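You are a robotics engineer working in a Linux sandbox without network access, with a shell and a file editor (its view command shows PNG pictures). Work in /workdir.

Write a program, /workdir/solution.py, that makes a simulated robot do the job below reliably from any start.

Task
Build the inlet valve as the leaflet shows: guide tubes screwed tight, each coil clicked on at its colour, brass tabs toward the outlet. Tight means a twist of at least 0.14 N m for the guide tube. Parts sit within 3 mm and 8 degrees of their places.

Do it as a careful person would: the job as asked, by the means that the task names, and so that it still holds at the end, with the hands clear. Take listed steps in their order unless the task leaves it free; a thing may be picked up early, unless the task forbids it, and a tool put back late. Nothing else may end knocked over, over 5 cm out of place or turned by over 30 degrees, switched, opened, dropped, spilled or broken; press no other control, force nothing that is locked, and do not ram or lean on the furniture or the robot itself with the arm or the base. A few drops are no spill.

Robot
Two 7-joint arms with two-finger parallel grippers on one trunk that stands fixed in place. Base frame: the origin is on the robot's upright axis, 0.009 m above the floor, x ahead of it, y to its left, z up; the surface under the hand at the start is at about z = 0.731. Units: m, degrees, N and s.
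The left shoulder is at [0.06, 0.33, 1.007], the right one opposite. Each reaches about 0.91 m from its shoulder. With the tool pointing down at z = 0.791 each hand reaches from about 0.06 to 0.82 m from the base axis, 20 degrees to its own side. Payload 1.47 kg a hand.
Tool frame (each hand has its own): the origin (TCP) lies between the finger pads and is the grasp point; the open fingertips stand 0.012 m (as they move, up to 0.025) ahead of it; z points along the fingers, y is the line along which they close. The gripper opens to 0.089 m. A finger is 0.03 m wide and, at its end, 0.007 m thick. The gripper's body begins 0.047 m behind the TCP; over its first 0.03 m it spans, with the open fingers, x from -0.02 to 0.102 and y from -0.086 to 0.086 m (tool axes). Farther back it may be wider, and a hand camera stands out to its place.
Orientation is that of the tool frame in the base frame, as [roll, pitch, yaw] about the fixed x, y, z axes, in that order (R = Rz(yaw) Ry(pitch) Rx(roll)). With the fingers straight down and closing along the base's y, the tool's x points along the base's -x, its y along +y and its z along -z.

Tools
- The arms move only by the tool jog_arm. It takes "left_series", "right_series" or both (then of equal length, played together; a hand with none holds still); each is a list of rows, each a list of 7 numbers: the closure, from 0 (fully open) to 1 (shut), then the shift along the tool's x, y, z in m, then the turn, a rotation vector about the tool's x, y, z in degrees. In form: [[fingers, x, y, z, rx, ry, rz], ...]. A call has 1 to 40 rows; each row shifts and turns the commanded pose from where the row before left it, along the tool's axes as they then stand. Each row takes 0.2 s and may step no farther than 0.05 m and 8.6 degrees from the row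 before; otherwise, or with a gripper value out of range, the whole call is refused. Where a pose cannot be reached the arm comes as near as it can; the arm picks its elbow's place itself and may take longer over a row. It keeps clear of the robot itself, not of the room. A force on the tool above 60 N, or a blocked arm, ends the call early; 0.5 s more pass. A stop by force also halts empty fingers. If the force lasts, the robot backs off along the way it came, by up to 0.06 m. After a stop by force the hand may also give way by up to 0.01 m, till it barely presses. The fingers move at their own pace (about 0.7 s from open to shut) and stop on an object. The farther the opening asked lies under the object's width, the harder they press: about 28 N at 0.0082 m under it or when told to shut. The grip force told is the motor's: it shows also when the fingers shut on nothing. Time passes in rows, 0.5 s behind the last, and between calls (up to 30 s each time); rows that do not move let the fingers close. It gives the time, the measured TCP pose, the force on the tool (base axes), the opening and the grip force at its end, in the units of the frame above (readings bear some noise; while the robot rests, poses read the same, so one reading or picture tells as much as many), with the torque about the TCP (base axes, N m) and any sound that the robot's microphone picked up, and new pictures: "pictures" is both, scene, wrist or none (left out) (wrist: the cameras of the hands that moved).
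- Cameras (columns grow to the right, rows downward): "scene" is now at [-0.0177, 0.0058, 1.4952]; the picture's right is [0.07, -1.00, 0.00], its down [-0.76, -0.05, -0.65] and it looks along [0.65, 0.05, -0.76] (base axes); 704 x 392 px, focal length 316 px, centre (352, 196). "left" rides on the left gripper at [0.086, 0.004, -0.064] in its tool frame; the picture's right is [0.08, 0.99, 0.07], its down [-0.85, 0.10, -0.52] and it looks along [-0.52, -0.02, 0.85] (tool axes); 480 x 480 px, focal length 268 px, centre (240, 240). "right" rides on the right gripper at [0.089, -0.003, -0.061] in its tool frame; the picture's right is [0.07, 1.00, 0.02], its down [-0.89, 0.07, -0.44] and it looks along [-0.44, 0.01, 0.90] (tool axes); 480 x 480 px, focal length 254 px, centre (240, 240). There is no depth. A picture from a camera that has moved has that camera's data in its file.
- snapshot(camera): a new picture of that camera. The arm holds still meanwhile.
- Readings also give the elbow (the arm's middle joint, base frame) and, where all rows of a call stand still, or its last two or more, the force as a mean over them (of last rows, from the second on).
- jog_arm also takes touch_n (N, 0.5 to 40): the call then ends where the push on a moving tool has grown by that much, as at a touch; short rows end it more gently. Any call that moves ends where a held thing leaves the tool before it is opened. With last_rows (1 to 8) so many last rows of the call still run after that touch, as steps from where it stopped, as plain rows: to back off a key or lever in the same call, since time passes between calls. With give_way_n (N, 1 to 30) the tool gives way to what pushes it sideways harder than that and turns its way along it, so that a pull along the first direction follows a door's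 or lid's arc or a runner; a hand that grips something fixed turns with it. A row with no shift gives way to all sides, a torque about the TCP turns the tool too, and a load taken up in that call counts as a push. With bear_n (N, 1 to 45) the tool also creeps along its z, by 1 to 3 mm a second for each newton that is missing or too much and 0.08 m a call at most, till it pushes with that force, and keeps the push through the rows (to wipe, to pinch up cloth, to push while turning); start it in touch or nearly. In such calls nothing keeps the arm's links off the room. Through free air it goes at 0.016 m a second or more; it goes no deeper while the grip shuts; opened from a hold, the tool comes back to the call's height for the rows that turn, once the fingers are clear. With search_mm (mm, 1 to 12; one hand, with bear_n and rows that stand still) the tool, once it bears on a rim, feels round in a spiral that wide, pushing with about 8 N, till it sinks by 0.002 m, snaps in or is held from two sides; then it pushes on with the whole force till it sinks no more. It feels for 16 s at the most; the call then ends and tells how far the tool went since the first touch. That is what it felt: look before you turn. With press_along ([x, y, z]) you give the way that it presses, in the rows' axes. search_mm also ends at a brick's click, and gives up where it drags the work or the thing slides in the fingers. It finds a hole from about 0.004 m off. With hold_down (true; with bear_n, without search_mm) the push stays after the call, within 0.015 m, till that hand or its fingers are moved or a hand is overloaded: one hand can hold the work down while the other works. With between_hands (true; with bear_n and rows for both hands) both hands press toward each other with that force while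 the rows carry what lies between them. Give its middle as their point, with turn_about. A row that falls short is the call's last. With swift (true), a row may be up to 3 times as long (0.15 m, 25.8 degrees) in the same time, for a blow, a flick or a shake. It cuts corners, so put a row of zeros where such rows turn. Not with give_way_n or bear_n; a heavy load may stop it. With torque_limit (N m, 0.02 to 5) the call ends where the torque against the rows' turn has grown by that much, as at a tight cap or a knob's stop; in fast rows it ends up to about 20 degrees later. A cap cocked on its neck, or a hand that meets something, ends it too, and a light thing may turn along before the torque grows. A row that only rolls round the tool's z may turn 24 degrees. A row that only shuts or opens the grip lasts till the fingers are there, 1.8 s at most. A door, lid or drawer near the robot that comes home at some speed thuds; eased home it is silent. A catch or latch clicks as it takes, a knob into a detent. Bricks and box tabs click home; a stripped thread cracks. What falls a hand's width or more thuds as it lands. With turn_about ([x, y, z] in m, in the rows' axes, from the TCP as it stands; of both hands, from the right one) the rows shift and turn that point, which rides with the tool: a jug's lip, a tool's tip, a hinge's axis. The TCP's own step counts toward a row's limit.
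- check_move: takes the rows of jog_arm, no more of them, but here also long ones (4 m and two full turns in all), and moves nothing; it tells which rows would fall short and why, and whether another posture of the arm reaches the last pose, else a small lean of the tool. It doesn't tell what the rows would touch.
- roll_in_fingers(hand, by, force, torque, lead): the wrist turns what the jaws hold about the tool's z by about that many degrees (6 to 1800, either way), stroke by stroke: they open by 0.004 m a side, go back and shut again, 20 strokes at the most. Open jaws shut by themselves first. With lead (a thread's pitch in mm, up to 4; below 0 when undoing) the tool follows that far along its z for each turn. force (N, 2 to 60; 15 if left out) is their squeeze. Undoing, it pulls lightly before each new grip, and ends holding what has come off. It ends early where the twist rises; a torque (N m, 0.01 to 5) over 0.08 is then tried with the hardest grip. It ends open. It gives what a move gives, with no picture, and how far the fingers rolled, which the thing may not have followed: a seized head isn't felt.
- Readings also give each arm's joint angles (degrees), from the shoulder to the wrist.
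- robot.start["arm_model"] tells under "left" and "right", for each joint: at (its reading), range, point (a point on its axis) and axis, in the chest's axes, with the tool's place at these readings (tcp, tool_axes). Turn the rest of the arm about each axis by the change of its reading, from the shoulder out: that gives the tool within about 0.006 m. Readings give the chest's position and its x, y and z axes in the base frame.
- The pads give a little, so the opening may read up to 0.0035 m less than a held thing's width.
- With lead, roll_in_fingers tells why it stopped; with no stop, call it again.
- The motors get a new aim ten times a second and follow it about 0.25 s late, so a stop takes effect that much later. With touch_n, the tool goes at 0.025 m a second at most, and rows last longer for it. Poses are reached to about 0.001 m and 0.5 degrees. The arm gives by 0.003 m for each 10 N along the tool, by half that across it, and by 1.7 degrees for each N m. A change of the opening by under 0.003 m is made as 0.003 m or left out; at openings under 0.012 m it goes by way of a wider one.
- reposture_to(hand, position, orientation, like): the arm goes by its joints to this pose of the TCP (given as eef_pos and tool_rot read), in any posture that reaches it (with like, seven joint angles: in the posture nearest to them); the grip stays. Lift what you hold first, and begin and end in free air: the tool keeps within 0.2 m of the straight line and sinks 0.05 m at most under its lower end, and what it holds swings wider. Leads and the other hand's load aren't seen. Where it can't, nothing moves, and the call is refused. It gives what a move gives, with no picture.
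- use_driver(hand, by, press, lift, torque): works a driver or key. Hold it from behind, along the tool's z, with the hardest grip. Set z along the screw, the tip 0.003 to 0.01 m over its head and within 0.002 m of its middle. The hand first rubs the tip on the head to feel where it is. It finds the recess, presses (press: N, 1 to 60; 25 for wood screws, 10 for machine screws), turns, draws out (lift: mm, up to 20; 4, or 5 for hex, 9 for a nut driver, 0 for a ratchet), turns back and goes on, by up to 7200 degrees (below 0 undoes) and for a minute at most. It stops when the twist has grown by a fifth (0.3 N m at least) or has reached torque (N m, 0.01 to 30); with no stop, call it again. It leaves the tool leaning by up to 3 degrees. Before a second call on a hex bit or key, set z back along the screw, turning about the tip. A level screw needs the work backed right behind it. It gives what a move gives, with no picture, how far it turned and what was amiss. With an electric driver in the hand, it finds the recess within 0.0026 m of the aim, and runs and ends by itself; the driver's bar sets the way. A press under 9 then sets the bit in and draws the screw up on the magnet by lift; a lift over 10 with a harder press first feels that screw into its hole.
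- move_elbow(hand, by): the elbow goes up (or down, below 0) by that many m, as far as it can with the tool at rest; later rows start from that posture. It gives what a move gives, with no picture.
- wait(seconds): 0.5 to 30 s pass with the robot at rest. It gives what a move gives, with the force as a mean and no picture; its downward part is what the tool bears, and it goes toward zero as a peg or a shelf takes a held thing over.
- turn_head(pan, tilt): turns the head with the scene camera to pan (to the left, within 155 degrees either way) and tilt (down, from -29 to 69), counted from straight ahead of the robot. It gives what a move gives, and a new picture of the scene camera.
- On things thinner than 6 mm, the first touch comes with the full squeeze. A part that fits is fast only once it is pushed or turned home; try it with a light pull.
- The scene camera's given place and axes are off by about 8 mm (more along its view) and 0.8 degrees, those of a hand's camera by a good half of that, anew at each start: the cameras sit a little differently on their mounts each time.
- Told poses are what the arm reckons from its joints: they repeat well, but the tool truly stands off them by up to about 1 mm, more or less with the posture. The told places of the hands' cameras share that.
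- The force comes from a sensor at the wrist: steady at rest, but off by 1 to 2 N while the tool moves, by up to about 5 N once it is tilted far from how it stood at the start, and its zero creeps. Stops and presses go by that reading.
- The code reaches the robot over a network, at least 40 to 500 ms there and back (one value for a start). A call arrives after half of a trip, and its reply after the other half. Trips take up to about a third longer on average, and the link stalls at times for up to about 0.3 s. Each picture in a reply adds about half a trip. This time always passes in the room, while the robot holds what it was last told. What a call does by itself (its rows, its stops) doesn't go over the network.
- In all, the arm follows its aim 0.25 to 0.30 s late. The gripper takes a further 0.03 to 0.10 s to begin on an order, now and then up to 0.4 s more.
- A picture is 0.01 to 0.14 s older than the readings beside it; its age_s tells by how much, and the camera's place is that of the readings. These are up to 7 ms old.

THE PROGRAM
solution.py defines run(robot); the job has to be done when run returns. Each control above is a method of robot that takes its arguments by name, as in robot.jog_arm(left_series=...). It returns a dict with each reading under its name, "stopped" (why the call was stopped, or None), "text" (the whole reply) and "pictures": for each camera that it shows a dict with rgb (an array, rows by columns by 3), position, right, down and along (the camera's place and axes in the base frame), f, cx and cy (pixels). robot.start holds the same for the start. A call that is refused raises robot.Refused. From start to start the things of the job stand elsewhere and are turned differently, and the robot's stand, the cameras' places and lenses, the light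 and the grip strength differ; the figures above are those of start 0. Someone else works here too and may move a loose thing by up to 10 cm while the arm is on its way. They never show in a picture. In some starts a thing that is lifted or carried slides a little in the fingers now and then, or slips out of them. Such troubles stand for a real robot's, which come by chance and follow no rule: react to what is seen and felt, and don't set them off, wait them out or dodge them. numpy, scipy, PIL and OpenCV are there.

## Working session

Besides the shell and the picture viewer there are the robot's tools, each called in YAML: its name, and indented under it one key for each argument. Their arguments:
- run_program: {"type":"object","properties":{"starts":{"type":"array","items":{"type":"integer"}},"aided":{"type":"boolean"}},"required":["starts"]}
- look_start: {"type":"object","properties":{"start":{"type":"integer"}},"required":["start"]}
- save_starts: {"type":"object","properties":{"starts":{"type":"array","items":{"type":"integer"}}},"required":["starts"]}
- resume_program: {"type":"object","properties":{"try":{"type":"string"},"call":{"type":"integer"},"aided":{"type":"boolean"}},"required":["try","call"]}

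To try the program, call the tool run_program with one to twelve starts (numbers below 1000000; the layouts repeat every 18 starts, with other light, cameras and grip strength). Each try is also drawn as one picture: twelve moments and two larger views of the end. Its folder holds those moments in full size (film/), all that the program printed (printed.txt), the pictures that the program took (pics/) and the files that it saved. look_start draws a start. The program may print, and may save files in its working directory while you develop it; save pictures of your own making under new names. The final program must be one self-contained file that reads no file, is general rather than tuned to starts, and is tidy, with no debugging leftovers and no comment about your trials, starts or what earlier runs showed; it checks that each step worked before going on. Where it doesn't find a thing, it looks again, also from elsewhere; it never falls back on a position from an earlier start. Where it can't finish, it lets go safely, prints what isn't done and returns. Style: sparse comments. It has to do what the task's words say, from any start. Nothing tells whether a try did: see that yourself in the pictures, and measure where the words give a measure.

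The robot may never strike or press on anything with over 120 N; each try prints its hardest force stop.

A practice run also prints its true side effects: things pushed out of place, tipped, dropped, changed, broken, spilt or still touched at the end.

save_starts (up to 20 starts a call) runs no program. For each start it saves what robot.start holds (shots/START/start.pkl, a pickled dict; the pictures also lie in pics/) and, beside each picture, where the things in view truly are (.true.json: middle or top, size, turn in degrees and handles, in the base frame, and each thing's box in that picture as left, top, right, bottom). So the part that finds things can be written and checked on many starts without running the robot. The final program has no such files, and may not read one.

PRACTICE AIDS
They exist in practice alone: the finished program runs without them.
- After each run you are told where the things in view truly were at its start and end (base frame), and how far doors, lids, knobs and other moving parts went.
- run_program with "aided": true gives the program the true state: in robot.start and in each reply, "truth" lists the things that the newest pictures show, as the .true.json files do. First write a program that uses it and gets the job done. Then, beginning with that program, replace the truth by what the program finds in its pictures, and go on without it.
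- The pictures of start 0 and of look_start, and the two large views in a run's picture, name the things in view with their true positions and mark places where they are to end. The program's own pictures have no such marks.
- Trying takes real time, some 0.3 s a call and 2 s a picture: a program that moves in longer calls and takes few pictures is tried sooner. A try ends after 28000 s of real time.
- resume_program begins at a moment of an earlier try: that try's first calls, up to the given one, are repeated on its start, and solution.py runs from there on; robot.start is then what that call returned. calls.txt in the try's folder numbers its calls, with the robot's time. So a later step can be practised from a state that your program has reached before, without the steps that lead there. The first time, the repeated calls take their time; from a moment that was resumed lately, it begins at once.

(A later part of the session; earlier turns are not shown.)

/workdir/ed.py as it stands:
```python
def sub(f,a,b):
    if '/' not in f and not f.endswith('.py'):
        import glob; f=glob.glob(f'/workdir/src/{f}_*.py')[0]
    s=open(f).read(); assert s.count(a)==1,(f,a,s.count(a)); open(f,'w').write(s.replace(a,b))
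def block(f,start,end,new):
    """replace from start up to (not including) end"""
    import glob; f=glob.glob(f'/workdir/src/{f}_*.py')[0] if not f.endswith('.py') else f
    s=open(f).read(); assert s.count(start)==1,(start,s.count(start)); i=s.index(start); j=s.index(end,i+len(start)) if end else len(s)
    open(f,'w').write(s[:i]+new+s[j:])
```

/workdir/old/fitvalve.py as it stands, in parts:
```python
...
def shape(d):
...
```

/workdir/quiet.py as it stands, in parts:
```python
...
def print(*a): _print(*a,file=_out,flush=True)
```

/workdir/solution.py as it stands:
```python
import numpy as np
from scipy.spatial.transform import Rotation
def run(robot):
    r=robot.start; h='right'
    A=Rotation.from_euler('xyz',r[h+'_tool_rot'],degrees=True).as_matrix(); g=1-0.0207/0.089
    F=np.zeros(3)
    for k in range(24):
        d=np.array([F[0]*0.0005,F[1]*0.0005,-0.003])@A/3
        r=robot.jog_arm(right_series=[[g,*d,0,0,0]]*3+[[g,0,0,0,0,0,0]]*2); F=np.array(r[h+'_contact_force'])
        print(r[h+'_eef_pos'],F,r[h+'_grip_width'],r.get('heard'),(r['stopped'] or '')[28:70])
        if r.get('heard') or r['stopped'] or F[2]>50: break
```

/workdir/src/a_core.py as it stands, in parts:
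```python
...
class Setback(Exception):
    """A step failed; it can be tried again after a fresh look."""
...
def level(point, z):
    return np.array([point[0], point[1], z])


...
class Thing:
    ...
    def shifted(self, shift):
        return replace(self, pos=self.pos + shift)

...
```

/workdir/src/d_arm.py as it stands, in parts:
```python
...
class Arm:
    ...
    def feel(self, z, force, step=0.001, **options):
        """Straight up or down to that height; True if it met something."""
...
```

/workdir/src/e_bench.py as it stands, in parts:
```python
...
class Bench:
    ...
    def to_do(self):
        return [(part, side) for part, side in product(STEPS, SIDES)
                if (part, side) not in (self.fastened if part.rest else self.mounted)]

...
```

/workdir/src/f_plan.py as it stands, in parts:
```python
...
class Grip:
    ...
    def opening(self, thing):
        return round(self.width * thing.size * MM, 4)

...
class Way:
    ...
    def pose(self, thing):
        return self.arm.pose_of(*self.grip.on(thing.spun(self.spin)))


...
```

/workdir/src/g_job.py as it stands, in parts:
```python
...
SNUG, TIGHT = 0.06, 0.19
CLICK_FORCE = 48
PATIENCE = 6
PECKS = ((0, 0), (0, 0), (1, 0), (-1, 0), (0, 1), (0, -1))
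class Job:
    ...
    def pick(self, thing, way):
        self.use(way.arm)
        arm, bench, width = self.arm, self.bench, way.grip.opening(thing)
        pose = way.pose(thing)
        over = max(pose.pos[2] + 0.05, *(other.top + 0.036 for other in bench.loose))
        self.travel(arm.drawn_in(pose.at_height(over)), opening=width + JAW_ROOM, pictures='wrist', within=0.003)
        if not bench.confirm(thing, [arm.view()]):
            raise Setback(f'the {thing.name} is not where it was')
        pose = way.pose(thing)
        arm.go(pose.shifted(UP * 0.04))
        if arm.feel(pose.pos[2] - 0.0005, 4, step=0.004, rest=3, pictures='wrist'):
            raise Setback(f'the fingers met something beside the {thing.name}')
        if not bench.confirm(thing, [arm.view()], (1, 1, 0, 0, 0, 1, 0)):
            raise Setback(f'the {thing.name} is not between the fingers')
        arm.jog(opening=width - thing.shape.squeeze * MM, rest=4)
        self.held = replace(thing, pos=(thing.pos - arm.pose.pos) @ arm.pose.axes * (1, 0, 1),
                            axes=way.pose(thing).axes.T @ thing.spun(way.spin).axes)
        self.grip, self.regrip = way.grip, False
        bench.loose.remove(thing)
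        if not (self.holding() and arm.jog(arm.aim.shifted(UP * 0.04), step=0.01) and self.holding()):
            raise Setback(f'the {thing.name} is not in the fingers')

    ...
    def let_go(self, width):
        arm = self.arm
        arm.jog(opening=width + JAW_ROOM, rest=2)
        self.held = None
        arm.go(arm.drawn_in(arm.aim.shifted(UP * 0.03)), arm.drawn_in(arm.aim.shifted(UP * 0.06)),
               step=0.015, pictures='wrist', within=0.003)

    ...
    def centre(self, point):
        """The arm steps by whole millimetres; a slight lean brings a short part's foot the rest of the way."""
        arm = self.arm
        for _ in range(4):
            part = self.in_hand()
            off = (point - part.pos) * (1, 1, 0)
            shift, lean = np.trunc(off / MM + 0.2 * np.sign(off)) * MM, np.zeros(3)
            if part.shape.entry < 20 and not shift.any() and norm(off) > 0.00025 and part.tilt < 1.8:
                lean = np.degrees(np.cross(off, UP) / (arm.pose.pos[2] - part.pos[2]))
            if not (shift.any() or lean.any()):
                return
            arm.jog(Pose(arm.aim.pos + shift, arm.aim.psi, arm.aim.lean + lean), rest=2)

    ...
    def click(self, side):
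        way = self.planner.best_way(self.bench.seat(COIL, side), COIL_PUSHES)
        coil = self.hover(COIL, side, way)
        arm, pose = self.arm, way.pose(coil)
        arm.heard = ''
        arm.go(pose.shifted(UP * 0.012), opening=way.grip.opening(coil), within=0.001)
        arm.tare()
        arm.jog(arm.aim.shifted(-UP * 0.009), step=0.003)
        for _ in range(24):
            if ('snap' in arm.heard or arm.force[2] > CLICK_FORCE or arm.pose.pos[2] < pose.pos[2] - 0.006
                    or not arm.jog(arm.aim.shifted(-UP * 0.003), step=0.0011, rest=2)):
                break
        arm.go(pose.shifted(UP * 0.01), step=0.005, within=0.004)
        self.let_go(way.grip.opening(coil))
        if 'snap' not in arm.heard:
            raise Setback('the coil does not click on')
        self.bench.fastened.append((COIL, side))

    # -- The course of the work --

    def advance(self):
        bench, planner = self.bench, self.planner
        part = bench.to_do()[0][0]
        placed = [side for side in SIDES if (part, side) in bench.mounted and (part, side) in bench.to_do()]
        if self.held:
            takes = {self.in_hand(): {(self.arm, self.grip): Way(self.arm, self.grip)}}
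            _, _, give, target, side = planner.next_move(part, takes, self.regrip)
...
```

resume_program:
  try: "019_start127"
  call: 241

```text
start 127: the program ran to its end; ended at 795 s after 11 calls; force stops 0; side effects: iv coil0 is still touched; picture: runs/020_start127/film.png
truly, at the start (base frame, m): inlet valve body middle [0.642, -0.012, 0.761], turned -35.0 degrees; diaphragm middle [0.535, 0.324, 0.751], turned -53.0 degrees; plunger middle [0.561, 0.227, 0.755], turned -106.0 degrees; filter screen middle [0.562, 0.178, 0.753], turned 147.0 degrees; diaphragm middle [0.597, -0.253, 0.751], turned -115.0 degrees; plunger middle [0.627, -0.306, 0.755], turned 171.0 degrees; filter screen middle [0.607, -0.377, 0.753], turned 1.0 degrees; guide tube middle [0.648, 0.286, 0.77], turned -101.0 degrees; red coil middle [0.703, -0.355, 0.756], turned 102.0 degrees; guide tube middle [0.682, -0.265, 0.77], turned -130.0 degrees; blue coil middle [0.627, 0.194, 0.756], turned 121.0 degrees; white parts tray middle [0.59, 0.246, 0.744], turned -86.0 degrees; beige parts tray middle [0.658, -0.306, 0.744], turned -84.0 degrees
truly, at the end (base frame, m): inlet valve body middle [0.641, -0.013, 0.761], turned -35.0 degrees; diaphragm middle [0.688, -0.018, 0.788], turned -134.0 degrees; plunger middle [0.622, 0.028, 0.801], turned -127.0 degrees; filter screen middle [0.588, -0.021, 0.775], turned 145.0 degrees; diaphragm middle [0.622, 0.029, 0.788], turned -105.0 degrees; filter screen middle [0.653, -0.066, 0.775], turned -35.0 degrees; guide tube middle [0.622, 0.028, 0.808], turned 11.0 degrees; red coil middle [0.626, 0.035, 0.817], turned -35.0 degrees; guide tube middle [0.687, -0.018, 0.808], turned 42.0 degrees; blue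 coil middle [0.628, 0.194, 0.756], turned 121.0 degrees; valve leaflet middle [0.874, 0.015, 0.859], turned -82.0 degrees; white parts tray middle [0.59, 0.246, 0.744], turned -86.0 degrees; beige parts tray middle [0.658, -0.306, 0.744], turned -84.0 degrees
[0.6219, 0.0289, 0.859] [ 0.  -0.7  3. ] 0.0208 None 
[0.6219, 0.0288, 0.8589] [-0.8 -0.5  6.4] 0.0208 None 
[0.6218, 0.0289, 0.8589] [-1.2 -1.   9.9] 0.0208 None 
[0.6216, 0.0288, 0.8588] [-0.6 -0.8 13.2] 0.0212 None 
[0.6217, 0.0288, 0.8588] [-1.9 -1.5 16.7] 0.0212 None 
[0.6214, 0.0287, 0.8587] [-0.9 -1.  19.7] 0.0212 None 
[0.6215, 0.0287, 0.8586] [-2.1 -1.8 23.6] 0.0216 None 
[0.6214, 0.0285, 0.8585] [-2.6 -1.9 26.6] 0.0216 None 
[0.6211, 0.0281, 0.8585] [-1.5 -0.8 28.5] 0.022 None 
[0.6211, 0.0277, 0.8576] [-3.2 -3.2 33.4] 0.0236 None 
[0.6207, 0.0281, 0.8574] [ 0.2  0.5 34.8] 0.0192 snap
```

```bash
cd /workdir && sed -i "s/if r.get('heard') or r\['stopped'\]/if r['stopped']/; s/        print(r/        if k>8: print(r/" solution.py
```

```text
(no output)
```

resume_program:
  try: "019_start127"
  call: 241

```text
start 127: the program ran to its end; ended at 801 s after 14 calls; force stops 0; side effects: iv coil0 is still touched; picture: runs/021_start127/film.png
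truly, at the start (base frame, m): inlet valve body middle [0.642, -0.012, 0.761], turned -35.0 degrees; diaphragm middle [0.535, 0.324, 0.751], turned -53.0 degrees; plunger middle [0.561, 0.227, 0.755], turned -106.0 degrees; filter screen middle [0.562, 0.178, 0.753], turned 147.0 degrees; diaphragm middle [0.597, -0.253, 0.751], turned -115.0 degrees; plunger middle [0.627, -0.306, 0.755], turned 171.0 degrees; filter screen middle [0.607, -0.377, 0.753], turned 1.0 degrees; guide tube middle [0.648, 0.286, 0.77], turned -101.0 degrees; red coil middle [0.703, -0.355, 0.756], turned 102.0 degrees; guide tube middle [0.682, -0.265, 0.77], turned -130.0 degrees; blue coil middle [0.627, 0.194, 0.756], turned 121.0 degrees; white parts tray middle [0.59, 0.246, 0.744], turned -86.0 degrees; beige parts tray middle [0.658, -0.306, 0.744], turned -84.0 degrees
truly, at the end (base frame, m): inlet valve body middle [0.641, -0.013, 0.761], turned -35.0 degrees; filter screen middle [0.653, -0.066, 0.775], turned -35.0 degrees; guide tube middle [0.622, 0.028, 0.808], turned 11.0 degrees; red coil middle [0.626, 0.035, 0.817], turned -35.0 degrees; guide tube middle [0.687, -0.018, 0.808], turned 42.0 degrees; blue coil middle [0.628, 0.194, 0.756], turned 121.0 degrees; white parts tray middle [0.59, 0.246, 0.744], turned -86.0 degrees; valve leaflet middle [0.874, 0.015, 0.859], turned -82.0 degrees; beige parts tray middle [0.658, -0.306, 0.744], turned -84.0 degrees
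[0.6206, 0.0286, 0.8576] [-1.9 -1.2 31.6] 0.0196 snap 
[0.6205, 0.0286, 0.8576] [-1.   0.1 35.1] 0.02 None 
[0.6205, 0.0286, 0.8575] [-2.6 -1.4 39. ] 0.02 None 
[0.6203, 0.0288, 0.8575] [-2.3 -1.2 41.2] 0.0204 None 
[0.6204, 0.0285, 0.8581] [-2.1 -1.6  5.4] 0.0192 None ): the arm was blocked; the commanded pose
```

```bash
cd /workdir && cat > solution.py <<'E'
import numpy as np
from scipy.spatial.transform import Rotation
def run(robot):
    r=robot.start; h='right'
    A=Rotation.from_euler('xyz',r[h+'_tool_rot'],degrees=True).as_matrix(); g=1-0.0207/0.089
    F=np.zeros(3)
    for n in (8,15,22,28,34,40,45,45):
        d=np.array([F[0]*0.0007,F[1]*0.0007,0])@A/3
        r=robot.jog_arm(right_series=[[g,*d,0,0,0]]*3+[[g,0,0,0,0,0,0]]*8,bear_n=n,press_along=(-A[2]).tolist(),hold_down=True); F=np.array(r[h+'_contact_force'])
        print(n,r[h+'_eef_pos'],F,r[h+'_grip_width'],r.get('heard'),(r['stopped'] or '')[28:70])
    r=robot.jog_arm(right_series=[[g,0,0,-0.005,0,0,0]]*2+[[g,0,0,0,0,0,0]]*3)
    print(r[h+'_eef_pos'],r[h+'_contact_force'],r['stopped'])
E
```

```text
(no output)
```

resume_program:
  try: "019_start127"
  call: 241

```text
start 127: the program ran to its end; ended at 799 s after 9 calls; force stops 0; side effects: the hand isn't clear of iv coil0; picture: runs/022_start127/film.png
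truly, at the start (base frame, m): inlet valve body middle [0.642, -0.012, 0.761], turned -35.0 degrees; diaphragm middle [0.535, 0.324, 0.751], turned -53.0 degrees; plunger middle [0.561, 0.227, 0.755], turned -106.0 degrees; filter screen middle [0.562, 0.178, 0.753], turned 147.0 degrees; diaphragm middle [0.597, -0.253, 0.751], turned -115.0 degrees; plunger middle [0.627, -0.306, 0.755], turned 171.0 degrees; filter screen middle [0.607, -0.377, 0.753], turned 1.0 degrees; guide tube middle [0.648, 0.286, 0.77], turned -101.0 degrees; red coil middle [0.703, -0.355, 0.756], turned 102.0 degrees; guide tube middle [0.682, -0.265, 0.77], turned -130.0 degrees; blue coil middle [0.627, 0.194, 0.756], turned 121.0 degrees; white parts tray middle [0.59, 0.246, 0.744], turned -86.0 degrees; beige parts tray middle [0.658, -0.306, 0.744], turned -84.0 degrees
truly, at the end (base frame, m): inlet valve body middle [0.641, -0.013, 0.761], turned -35.0 degrees; filter screen middle [0.653, -0.066, 0.775], turned -35.0 degrees; guide tube middle [0.622, 0.028, 0.808], turned 11.0 degrees; red coil middle [0.626, 0.035, 0.817], turned -35.0 degrees; guide tube middle [0.687, -0.018, 0.808], turned 42.0 degrees; blue coil middle [0.628, 0.194, 0.756], turned 121.0 degrees; valve leaflet middle [0.874, 0.015, 0.859], turned -82.0 degrees; white parts tray middle [0.59, 0.246, 0.744], turned -86.0 degrees; beige parts tray middle [0.658, -0.306, 0.744], turned -84.0 degrees
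8 [0.6219, 0.0291, 0.8589] [-0.6 -1.   8. ] 0.0208 None 
15 [0.6221, 0.0292, 0.8588] [-3.5 -2.8 14.7] 0.0212 None 
22 [0.6217, 0.0287, 0.8587] [-2.2 -1.3 21.5] 0.0216 None 
28 [0.6215, 0.0285, 0.8588] [-2.5 -2.1 27.7] 0.022 None 
34 [0.6209, 0.0285, 0.8577] [-2.3 -1.1 33.7] 0.0188 snap 
40 [0.6205, 0.0287, 0.8576] [-2.5 -1.4 40. ] 0.0192 None 
45 [0.6206, 0.0285, 0.8583] [-2.4 -2.4  4.9] 0.018 None d): the arm was blocked; the commanded pos
45 [0.6211, 0.0278, 0.8582] [ 0.9 -1.1  1.7] 0.0212 None ): the held thing left the tool; the comma
[0.6208, 0.0282, 0.868] [0.2, -0.5, 0.7] None
```

```bash
cd /workdir && cat > solution.py <<'E'
import numpy as np
from scipy.spatial.transform import Rotation
def run(robot):
    r=robot.start; h='right'
    A=Rotation.from_euler('xyz',r[h+'_tool_rot'],degrees=True).as_matrix(); g=1-0.0207/0.089
    F=np.zeros(3)
    for k in range(12):
        d=np.array([F[0]*0.0005,F[1]*0.0005,-0.003 if k<11 else -0.021])@A/3
        r=robot.jog_arm(right_series=[[g,*d,0,0,0]]*3+[[g,0,0,0,0,0,0]]*2,**({'touch_n':15} if k==11 else {})); F=np.array(r[h+'_contact_force'])
        if k>9: print(r[h+'_eef_pos'],F,r[h+'_grip_width'],r.get('heard'),(r['stopped'] or '')[:90])
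E
```

```text
(no output)
```

resume_program:
  try: "019_start127"
  call: 241

```text
start 127: the program ran to its end; ended at 797 s after 12 calls; force stops 0; side effects: iv coil0 is still touched; picture: runs/023_start127/film.png
truly, at the start (base frame, m): inlet valve body middle [0.642, -0.012, 0.761], turned -35.0 degrees; diaphragm middle [0.535, 0.324, 0.751], turned -53.0 degrees; plunger middle [0.561, 0.227, 0.755], turned -106.0 degrees; filter screen middle [0.562, 0.178, 0.753], turned 147.0 degrees; diaphragm middle [0.597, -0.253, 0.751], turned -115.0 degrees; plunger middle [0.627, -0.306, 0.755], turned 171.0 degrees; filter screen middle [0.607, -0.377, 0.753], turned 1.0 degrees; guide tube middle [0.648, 0.286, 0.77], turned -101.0 degrees; red coil middle [0.703, -0.355, 0.756], turned 102.0 degrees; guide tube middle [0.682, -0.265, 0.77], turned -130.0 degrees; blue coil middle [0.627, 0.194, 0.756], turned 121.0 degrees; white parts tray middle [0.59, 0.246, 0.744], turned -86.0 degrees; beige parts tray middle [0.658, -0.306, 0.744], turned -84.0 degrees
truly, at the end (base frame, m): inlet valve body middle [0.641, -0.013, 0.761], turned -35.0 degrees; filter screen middle [0.653, -0.066, 0.775], turned -35.0 degrees; guide tube middle [0.622, 0.028, 0.808], turned 11.0 degrees; red coil middle [0.626, 0.035, 0.817], turned -35.0 degrees; guide tube middle [0.687, -0.018, 0.808], turned 42.0 degrees; blue coil middle [0.628, 0.194, 0.756], turned 121.0 degrees; valve leaflet middle [0.874, 0.015, 0.859], turned -82.0 degrees; white parts tray middle [0.59, 0.246, 0.744], turned -86.0 degrees; beige parts tray middle [0.658, -0.306, 0.744], turned -84.0 degrees
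[0.6205, 0.0286, 0.8576] [-1.   0.1 35.1] 0.02 None 
[0.6226, 0.0266, 0.8581] [ 0.3 -2.7  3.6] 0.0208 None stopped in row 3 (right hand): the force on the tool changed by as much as was asked; the
```

```bash
cd /workdir && python - <<'E'
from ed import *
block('g',"        for _ in range(24):","    # -- The course",'''        for _ in range(11):
            push = level(arm.force * GIVE, -0.003)
            if ('snap' in arm.heard or arm.force[2] > 35 or arm.pose.pos[2] < pose.pos[2] - 0.006
                    or not arm.jog(arm.aim.shifted(push), step=0.0015, rest=2)):
                break
        if 'snap' not in arm.heard and arm.force[2] > 12:
            arm.jog(arm.aim.shifted(-UP * 0.035), step=0.007, touch_n=max(CLICK_FORCE - arm.force[2], 1))
        if 'snap' in arm.heard:
            self.bench.fastened.append((COIL, side))
        arm.jog(pose, pose.shifted(UP * 0.01), step=0.005)
        self.let_go(way.grip.opening(coil))
        if (COIL, side) in self.bench.to_do():
            raise Setback('the coil does not click on')

''')
sub('g',"CLICK_FORCE = 48\n","CLICK_FORCE = 52\nGIVE = 0.0005  # m for each N of side force, so that a coil does not bind on its tube\n")
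sub('g',"brings a short part's foot","brings the part's foot")
sub('g',"if part.shape.entry < 20 and not shift.any()","if not shift.any()")
sub('g',"""        if arm.feel(pose.pos[2] - 0.0005, 4, step=0.004, rest=3, pictures='wrist'):
""","""        met = arm.feel(pose.pos[2] - 0.0005, 4, step=0.004, rest=3, pictures='wrist')
        if met and arm.pose.pos[2] > pose.pos[2] + 0.001:
""")
E
sed -n '/^60 /,/^84 /p' runs/019_start123/out.txt | sed 's/ j \[[^]]*\]//;s/stopped in row \([0-9]*\).*/stop \1/;s/ Tz [^ ]*//' | grep -v "insert.go\|centre" | cut -c1-110 | head -30; grep -m1 "PLAN green filter screen right" runs/019_start123/out.txt;  grep CAL runs/019_start12[38]/out.txt | cut -c1-150
```

```text
60 l pick.feel 244.6 [490.0 1.1 782.5] F [0.1 -0.2 -0.2] w 14.9 0.0
    FIT pick.confirm green filter screen d [-0.9 0.1 0.0] [0.0 0.0 0.2] 0.50 0.51 
    SUP pick.confirm green filter screen 0.51 [488.9 1.4 745.1] dT [-1.1 0.4 -0.4] -0.7
61 l pick 246.6 [490.0 1.0 782.5] F [0.2 -0.3 -0.2] w 4.0 25.7
62 l pick 248.4 [489.6 1.0 822.9] F [0.2 -0.3 -0.4] w 4.0 25.9
PLAN green filter screen left side -1 tilt 0 hold 12.5 cost 0.0 0.1 roll 37 -31 0.1s
    HAND green filter screen 0.0 dT [-1.5 1.1 0.1] -0.2
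    SUP insert.track_valve valve body 0.84 [660.8 140.8 745.1] dT [-0.2 -0.2 -0.3] -0.4
66 l insert.feel 257.6 [606.1 145.8 816.9] F [0.2 -0.3 -0.1] w 4.0 25.6 stop 7
67 l insert.feel 260.9 [605.6 145.7 828.2] F [0.2 0.0 -0.2] w 4.0 25.6
PECK green filter screen [-0.6 -0.0 19.5] dT [-1.1 1.1 -0.7] -0.1 Ttilt 1
SLID green filter screen 1.5 dT [-0.7 0.3 -1.6] -0.1
    SUP insert.track_valve valve body 0.84 [660.8 140.7 744.9] dT [-0.2 -0.3 -0.4] -0.4
71 l insert.feel 269.0 [606.1 145.9 816.8] F [0.0 0.1 0.0] w 4.0 25.9 stop 8
72 l insert.feel 270.3 [605.9 146.0 816.3] F [0.1 -0.2 0.0] w 4.0 25.5 stop 3
73 l insert.feel 273.6 [606.5 146.0 827.4] F [0.0 -0.2 -0.1] w 4.0 25.7
PECK green filter screen [0.5 0.3 17.4] dT [-1.1 0.3 -2.0] -0.2 Ttilt 1
    HAND green filter screen 0.0 dT [-0.6 0.4 -2.2] -0.2 Ttilt 1
    SUP insert.track_valve valve body 0.84 [660.6 140.8 745.3] dT [-0.4 -0.2 -0.1] -0.4
76 l insert.feel 280.2 [606.3 145.4 817.5] F [-0.1 0.3 0.2] w 4.0 26.5 stop 7
77 l insert.feel 281.8 [606.0 145.8 816.6] F [0.1 0.0 0.2] w 4.0 25.8 stop 4
78 l insert.feel 282.8 [606.3 145.6 817.2] F [0.1 -0.4 -0.1] w 4.0 25.6 stop 2
PECK green filter screen [0.2 -0.3 6.8] dT [-0.4 0.9 -2.2] -0.2 Ttilt 1
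    HAND green filter screen 0.0 dT [-0.6 0.4 -2.3] -0.2 Ttilt 1
    SUP insert.track_valve valve body 0.84 [660.9 140.7 745.3] dT [-0.1 -0.3 -0.1] -0.4
83 l insert.feel 293.6 [605.7 146.7 808.7] F [0.4 -0.3 0.3] w 4.0 25.4 stop 14
INS green filter screen [-0.3 0.9 -1.6] dT [-0.8 0.9 -1.7] -0.2 Ttilt 1
84 l let_go 295.0 [605.7 146.7 808.6] F [0.4 -0.3 0.0] w 14.9 0.1
PLAN green filter screen right side None tilt 0 hold 12.5 cost 1.0 0.2 roll -89 -38 0.5s
runs/019_start123/out.txt:CAL [-3.66 -5.30 -5.58 0.02 -0.08 0.21] [-3.11 -5.37 0.40 -0.05 -0.29 -0.19] [-0.07 0.17 -0.06] s 1.0474 dT [-0.1 -0.1 -0.3]
runs/019_start128/out.txt:CAL [4.45 0.81 16.94 0.07 -0.01 0.16] [-3.50 1.08 -5.01 0.00 -0.15 0.01] [-0.15 -0.22 -0.34] s 0.9193 dT [0.1 0.3 0.4] -0.2 
```

```bash
cd /workdir && wc -l src/*.py wrap.py && cat src/a_core.py src/b_parts.py
```

```text
  189 src/a_core.py
  113 src/b_parts.py
  171 src/c_see.py
  152 src/d_arm.py
  161 src/e_bench.py
  128 src/f_plan.py
  430 src/g_job.py
   95 wrap.py
 1439 total
"""Builds the inlet valve: filter screens, diaphragms, plungers, guide tubes, coils."""
from contextlib import suppress
from dataclasses import dataclass, field, replace
from functools import lru_cache
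from itertools import product

import cv2
import numpy as np
from numpy.linalg import norm
from scipy.spatial.transform import Rotation

UP = np.array([0.0, 0.0, 1.0])
MM = 0.001
SIDES = (-1, 1)


class Setback(Exception):
    """A step failed; it can be tried again after a fresh look."""


def turn(vector):
    return Rotation.from_rotvec(np.array(vector, float), degrees=True).as_matrix()


def turn_vector(matrix):
    return Rotation.from_matrix(matrix).as_rotvec(degrees=True)


def wrap(angle, period=360):
    return (angle + period / 2) % period - period / 2


def heading(vector):
    return float(np.degrees(np.arctan2(vector[1], vector[0])))


def level(point, z):
    return np.array([point[0], point[1], z])


def apart(a, b):
    return norm((a - b)[..., :2], axis=-1)


def disc(centre, radius, step):
    steps = np.arange(-round(radius / step), round(radius / step) + 1) * step
    points = np.stack(np.meshgrid(steps, steps, 0), -1).reshape(-1, 3)
    return centre + points[norm(points, axis=1) <= radius + step / 2]


# ---- Shapes, in mm: edges are rows of a point and a tangent, solids hide them ----

def circle(z, r, x=0.0, y=0.0):
    a = np.linspace(0, 2 * np.pi, int(np.clip(5 * r, 28, 72)), endpoint=False)
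    c, s = np.cos(a), np.sin(a)
    return np.stack([x + r * c, y + r * s, z + 0 * a, -s, c, 0 * a], 1)


def line(a, b, gap=1.5):
    a, way = np.array(a, float), np.subtract(b, a)
    count = max(int(norm(way) / gap), 2)
    along = np.arange(1, count)[:, None] / count
    return np.hstack([a + along * way, 0 * along + way / norm(way)])


def frame(x0, x1, y0, y1, z, gap=1.5):
    corners = [(x0, y0, z), (x1, y0, z), (x1, y1, z), (x0, y1, z)]
    return np.vstack([line(corners[i - 1], corners[i], gap) for i in range(4)])


def cage(x0, x1, y0, y1, z0, z1):
    posts = [line((x, y, z0), (x, y, z1)) for x in (x0, x1) for y in (y0, y1)]
    return np.vstack([frame(x0, x1, y0, y1, z0), frame(x0, x1, y0, y1, z1), *posts])


def slab(start, way, low, high):
    way = np.where(np.abs(way) < 1e-9, 1e-9, way)
    a, b = (low - start) / way, (high - start) / way
    return np.minimum(a, b), np.maximum(a, b)


def chord(start, way, r):
    a = (way ** 2).sum(1) + 1e-12
    b = (start * way).sum(1)
    half = np.sqrt(np.maximum(b * b - a * ((start ** 2).sum(1) - r * r), 0))
    return (-b - half) / a, (-b + half) / a


@dataclass(eq=False)
class Shape:
    name: str
    edges: list = ()
    rounds: list = ()  # x, y, z0, z1, radius, bore
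    blocks: list = ()  # x0, x1, y0, y1, z0, z1
    flanks: list = ()  # z0, z1, radius of a cylinder's outline
    spots: list = ()  # points that show its colour
    period: int = 0  # the turn after which it looks the same; 0 if round

    def __post_init__(self):
        self.edges = np.vstack([np.zeros((0, 6)), *self.edges])
        self.blocks = np.array(self.blocks, float)
        self.hulls = [np.vstack([circle(z, r, x, y)[::2, :3] for z in (z0, z1)]) for x, y, z0, z1, r, _ in self.rounds]
        self.hulls += [np.array(list(product(*block.reshape(3, 2)))) for block in self.blocks]
        self.corners = np.vstack([self.edges[:, :3], *self.hulls])
        self.height = self.corners[:, 2].max()
        self.radius = norm(self.corners[:, :2], axis=1).max()

    def edges_from(self, eye):
        edges = [self.edges]
        for z0, z1, r in self.flanks:
            if norm(eye[:2]) > 1.5 * r:
                spread = np.arccos(r / norm(eye[:2]))
                for a in np.arctan2(eye[1], eye[0]) + np.array([-spread, spread]):
                    x, y = r * np.cos(a), r * np.sin(a)
                    edges.append(line((x, y, z0), (x, y, z1)))
        return np.vstack(edges)

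    def hides(self, points, eye, skin=0.25):
        way = eye - points
        hidden = np.zeros(len(points), bool)
        for x, y, z0, z1, r, bore in self.rounds:
            near, far = slab(points[:, 2], way[:, 2], z0 + skin, z1 - skin)
            enter, leave = chord(points[:, :2] - (x, y), way[:, :2], r - skin)
            near, far = np.maximum(np.maximum(near, enter), 0), np.minimum(np.minimum(far, leave), 1)
            enter, leave = chord(points[:, :2] - (x, y), way[:, :2], bore and bore + skin)
            hidden |= (near < far) & ((near < enter) | (far > leave))
        for block in self.blocks:
            near, far = slab(points, way, block[::2] + skin, block[1::2] - skin)
            hidden |= np.maximum(near.max(1), 0) < np.minimum(far.min(1), 1)
        return hidden

    def distance(self, points):
        gaps = []
        for x, y, z0, z1, r, _ in self.rounds:
            gaps.append(np.stack([norm(points[:, :2] - (x, y), axis=1) - r,
                                  np.maximum(z0 - points[:, 2], points[:, 2] - z1)], 1))
        gaps += [np.maximum(block[::2] - points, points - block[1::2]) for block in self.blocks]
        return np.min([norm(np.maximum(g, 0), axis=1) + np.minimum(g.max(1), 0) for g in gaps], 0)


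@dataclass(eq=False)
class Thing:
    shape: Shape
    pos: np.ndarray
    axes: np.ndarray = field(default_factory=lambda: np.eye(3))
    size: float = 1.0
    colour: str = ''

    @property
    def name(self):
        return f'{self.colour} {self.shape.name}'.strip()

    @property
    def middle(self):
        return self.world(UP * self.shape.height / 2)

    @property
    def top(self):
        return self.world(self.shape.corners)[:, 2].max()

    @property
    def tilt(self):
        return np.degrees(np.arccos(np.clip(self.axes[2, 2], -1, 1)))

    def world(self, points):
        return self.pos + np.asarray(points, float) @ self.axes.T * (self.size * MM)

    def local(self, points):
        return (points - self.pos) @ np.linalg.inv(self.axes.T) / (self.size * MM)

    def hides(self, points, eye):
        return self.shape.hides(self.local(points), self.local(eye))

    def distance(self, points):
        return self.shape.distance(self.local(np.atleast_2d(points))) * self.size * MM

    def shifted(self, shift):
        return replace(self, pos=self.pos + shift)

    def spun(self, angle):
        return replace(self, axes=self.axes @ turn(UP * angle))

    def moved(self, change, axes=np.eye(3)):
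        """change: shift in mm and turn in degrees along the given axes, then growth in percent."""
        return replace(self, pos=self.pos + axes @ change[:3] * MM, axes=turn(axes @ change[3:6]) @ self.axes,
                       size=self.size * (1 + change[6] / 100))

    def become(self, other):
        self.pos, self.axes, self.size = other.pos, other.axes, other.size


# ---- The valve and its parts; their common scale is measured at each start ----

@dataclass(eq=False)
class Part(Shape):
    colours: tuple = ('', '')
    width: float = 0  # between the jaws
    squeeze: float = 0  # how far the jaws are driven under that width
    hold: float = 0  # height of the fingertips over its foot
    spins: tuple = (0,)  # headings of the tool on it
    seat: tuple = ()  # y and z of its foot on the valve
    rest: float = 0  # how much higher it stands until it is screwed or clicked
    entry: float = 0  # how far it goes down after it first meets the valve
    stopover: float = 8  # the cost of setting it down on the way
    contrast: float = 1  # how well its edges show


TRACK, BOSS, INLET, PLATE, TRAY_FLOOR = 39, 22, -36, 10.4, 3.8


def valve_shape():
    edges, rounds = [], []
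    blocks = [(-85, 85, -70, 70, 0, PLATE), (-40, 40, 11, 33, 0, 28), (-9, 9, 30, 70, 0, 27)]
    for x in (-TRACK, TRACK):
        for y, floor, top, outer, inner in ((BOSS, 40, 47, 18.55, 13.2), (INLET, 25, 35.1, 13.55, 9.9)):
            edges += [circle(top, outer, x, y), circle(top, inner, x, y)]
            rounds += [(x, y, 0, floor, outer, 0), (x, y, 0, top, outer, inner)]
        edges.append(frame(x - 21.75, x + 21.75, -66.7, -53.2, PLATE, 2))
        blocks.append((x - 9, x + 9, INLET, BOSS, 0, 24))
    return Shape('valve body', edges, rounds, blocks, period=360)


def tray_shape():
    holder = (-8.9, 8.9, -53.9, -36.1, TRAY_FLOOR, 13.7)
    edges, blocks = [cage(*holder), frame(-5, 5, -50, -40, 13.7)], [holder]
    for s, (x, y) in product(SIDES, ((99.9, 89.9), (97.3, 87.3))):
        edges += [line((-88, s * y, 13.5), (88, s * y, 13.5), 4), line((s * x, -78, 13.5), (s * x, 78, 13.5), 4)]
    for s in SIDES:
        blocks += [(-100, 100, *sorted((s * 86, s * 90)), 0, 13.5), (*sorted((s * 96, s * 100)), -90, 90, 0, 13.5)]
    return Shape('tray', edges, blocks=blocks, period=360)


VALVE, TRAY = valve_shape(), tray_shape()
LEAFLET = Shape('leaflet', [frame(-200, 200, 0, 283, 0, 8)], blocks=[(-200, 200, 0, 283, -60, 0)], period=360)

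FILTER = Part(
    'filter screen', [circle(10, 9.5), circle(1.5, 9.3), cage(-6.7, 6.7, -1.75, 1.75, 10, 23.8)],
    [(0, 0, 0, 2, 8.2, 0), (0, 0, 1.5, 10, 9.5, 0)], [(-6.7, 6.7, -1.75, 1.75, 9, 23.8)], [(2, 10, 9.5)],
    [(x, 0, z) for x in (-3, 0, 3) for z in (16, 20)], 180, ('green', 'green'),
    width=4, squeeze=4, hold=12.5, seat=(INLET, 25), entry=10)
DIAPHRAGM = Part(
    'diaphragm', [circle(0.5, 12.6), circle(2.5, 12.6), circle(2.5, 7.65), circle(19.1, 7.65), circle(19.1, 4.75)],
    [(0, 0, 0, 2.5, 12.6, 0), (0, 0, 0, 7, 7.65, 0), (0, 0, 0, 19.1, 7.65, 4.75)], [], [(2.5, 19, 7.65)],
    circle(2, 10.3)[::4, :3], 0, ('black', 'black'),
    width=15, squeeze=8, hold=9.5, seat=(BOSS, 40), entry=7)
PLUNGER = Part(
    'plunger', [circle(28, 3.33)], [(0, 0, 0, 26.5, 4.4, 0)], [], [(1.5, 26.5, 4.4)],
    width=9, squeeze=4, hold=15, seat=(BOSS, 48.8), entry=10.3, stopover=25, contrast=0.6)
TUBE = Part(
    'guide tube', [circle(0.4, 22.8), circle(12, 22.8), circle(12, 11.4), circle(21.8, 11.4), circle(55.9, 6)],
    [(0, 0, 0, 12, 22.8, 0), (0, 0, 0, 21.8, 11.4, 0), (0, 0, 0, 54, 7.5, 0)], [],
    [(0, 12, 22.8), (12, 22, 11.4), (22, 54, 7.5)],
    [*circle(8, 16)[::12, :3], (0, 0, 30), (0, 0, 40), (0, 0, 50)], 0, ('grey', 'grey'),
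    width=22.8, squeeze=6, hold=14.5, seat=(BOSS, 41), entry=29.5, rest=4.8)
COIL = Part(
    'coil', [cage(-15.8, 15.8, -15.8, 15.8, 0.4, 29.9), circle(29.9, 7.95), cage(-10.8, 10.8, 15.8, 21.9, 16, 27.5),
             frame(2.2, 8.8, 21.9, 31.1, 22.2), frame(-8.8, -2.2, 21.9, 31.1, 22.2)],
    [], [(-15.8, 15.8, -15.8, 15.8, 0, 29.9), (-10.8, 10.8, 0, 21.9, 16, 27.5),
         (2.2, 8.8, 21, 31.1, 21.5, 22.4), (-8.8, -2.2, 21, 31.1, 21.5, 22.4)], [],
    list(product((-12, 12), (-12, 12), (6, 26))), 360, ('red', 'blue'),
    width=32, squeeze=10, hold=12, spins=(90, 270), seat=(BOSS, 63), entry=33, rest=1.3)
STEPS = (FILTER, DIAPHRAGM, PLUNGER, TUBE, COIL)


# ---- The hand ----

FULL_OPENING = 0.089
FINGER_STEPS = ((0, 17, 7), (17, 38, 11), (38, 50, 20), (50, 60, 30), (60, 72, 40))
HAND_BODY = ((-20, 20, -50, 50, -77, -47), (20, 104, -30, 30, -100, -46),
             (-45, 45, -55, 55, -160, -77), (-60, 60, -60, 60, -300, -160))


def fingertip(opening):
    """How far the fingertips stand ahead of the TCP."""
    return np.sqrt(0.055 ** 2 - (opening / 2 - 0.009) ** 2) - 0.030


def fingers(opening):
    gap, tip = opening / 2 / MM, fingertip(opening) / MM
    return Shape('fingers', blocks=[(-16, 16, *sorted((s * gap, s * (gap + thick))), tip - high, tip - low)
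                                    for s in SIDES for low, high, thick in FINGER_STEPS])


def finger_outline(opening):
    gap, tip, edges = opening / 2 / MM, fingertip(opening) / MM - 1.9, []
    for s in SIDES:
        pad, back = (-14.3, s * gap, tip + 0.9), (15.8, s * (gap + 6.8), tip)
        edges += [line(pad, np.add(pad, (28.6, 0, 0))), line(pad, np.add(pad, (0, 0, -30))),
                  line(back, np.add(back, (0, -s * 5, 0)), 0.7), line(back, np.add(back, (0, 0, -13)), 1)]
    return Shape('fingers', edges)


@lru_cache(None)
def hand_points(*openings):
    """Points on the hand at these openings, in m in the tool's frame."""
    points = []
    for block in np.vstack([HAND_BODY, *(fingers(opening).blocks for opening in openings)]):
        gap = 3.5 if block[4] > -5 else 9 if block[5] > -60 else 30
        ticks = [np.linspace(low, high, int((high - low) / gap) + 2) for low, high in block.reshape(3, 2)]
        grid = np.array(list(product(*ticks)))
        points.append(grid[(grid[:, 2] == block[5]) | np.isin(grid[:, 0], block[:2])])
    return np.vstack(points) * MM
```

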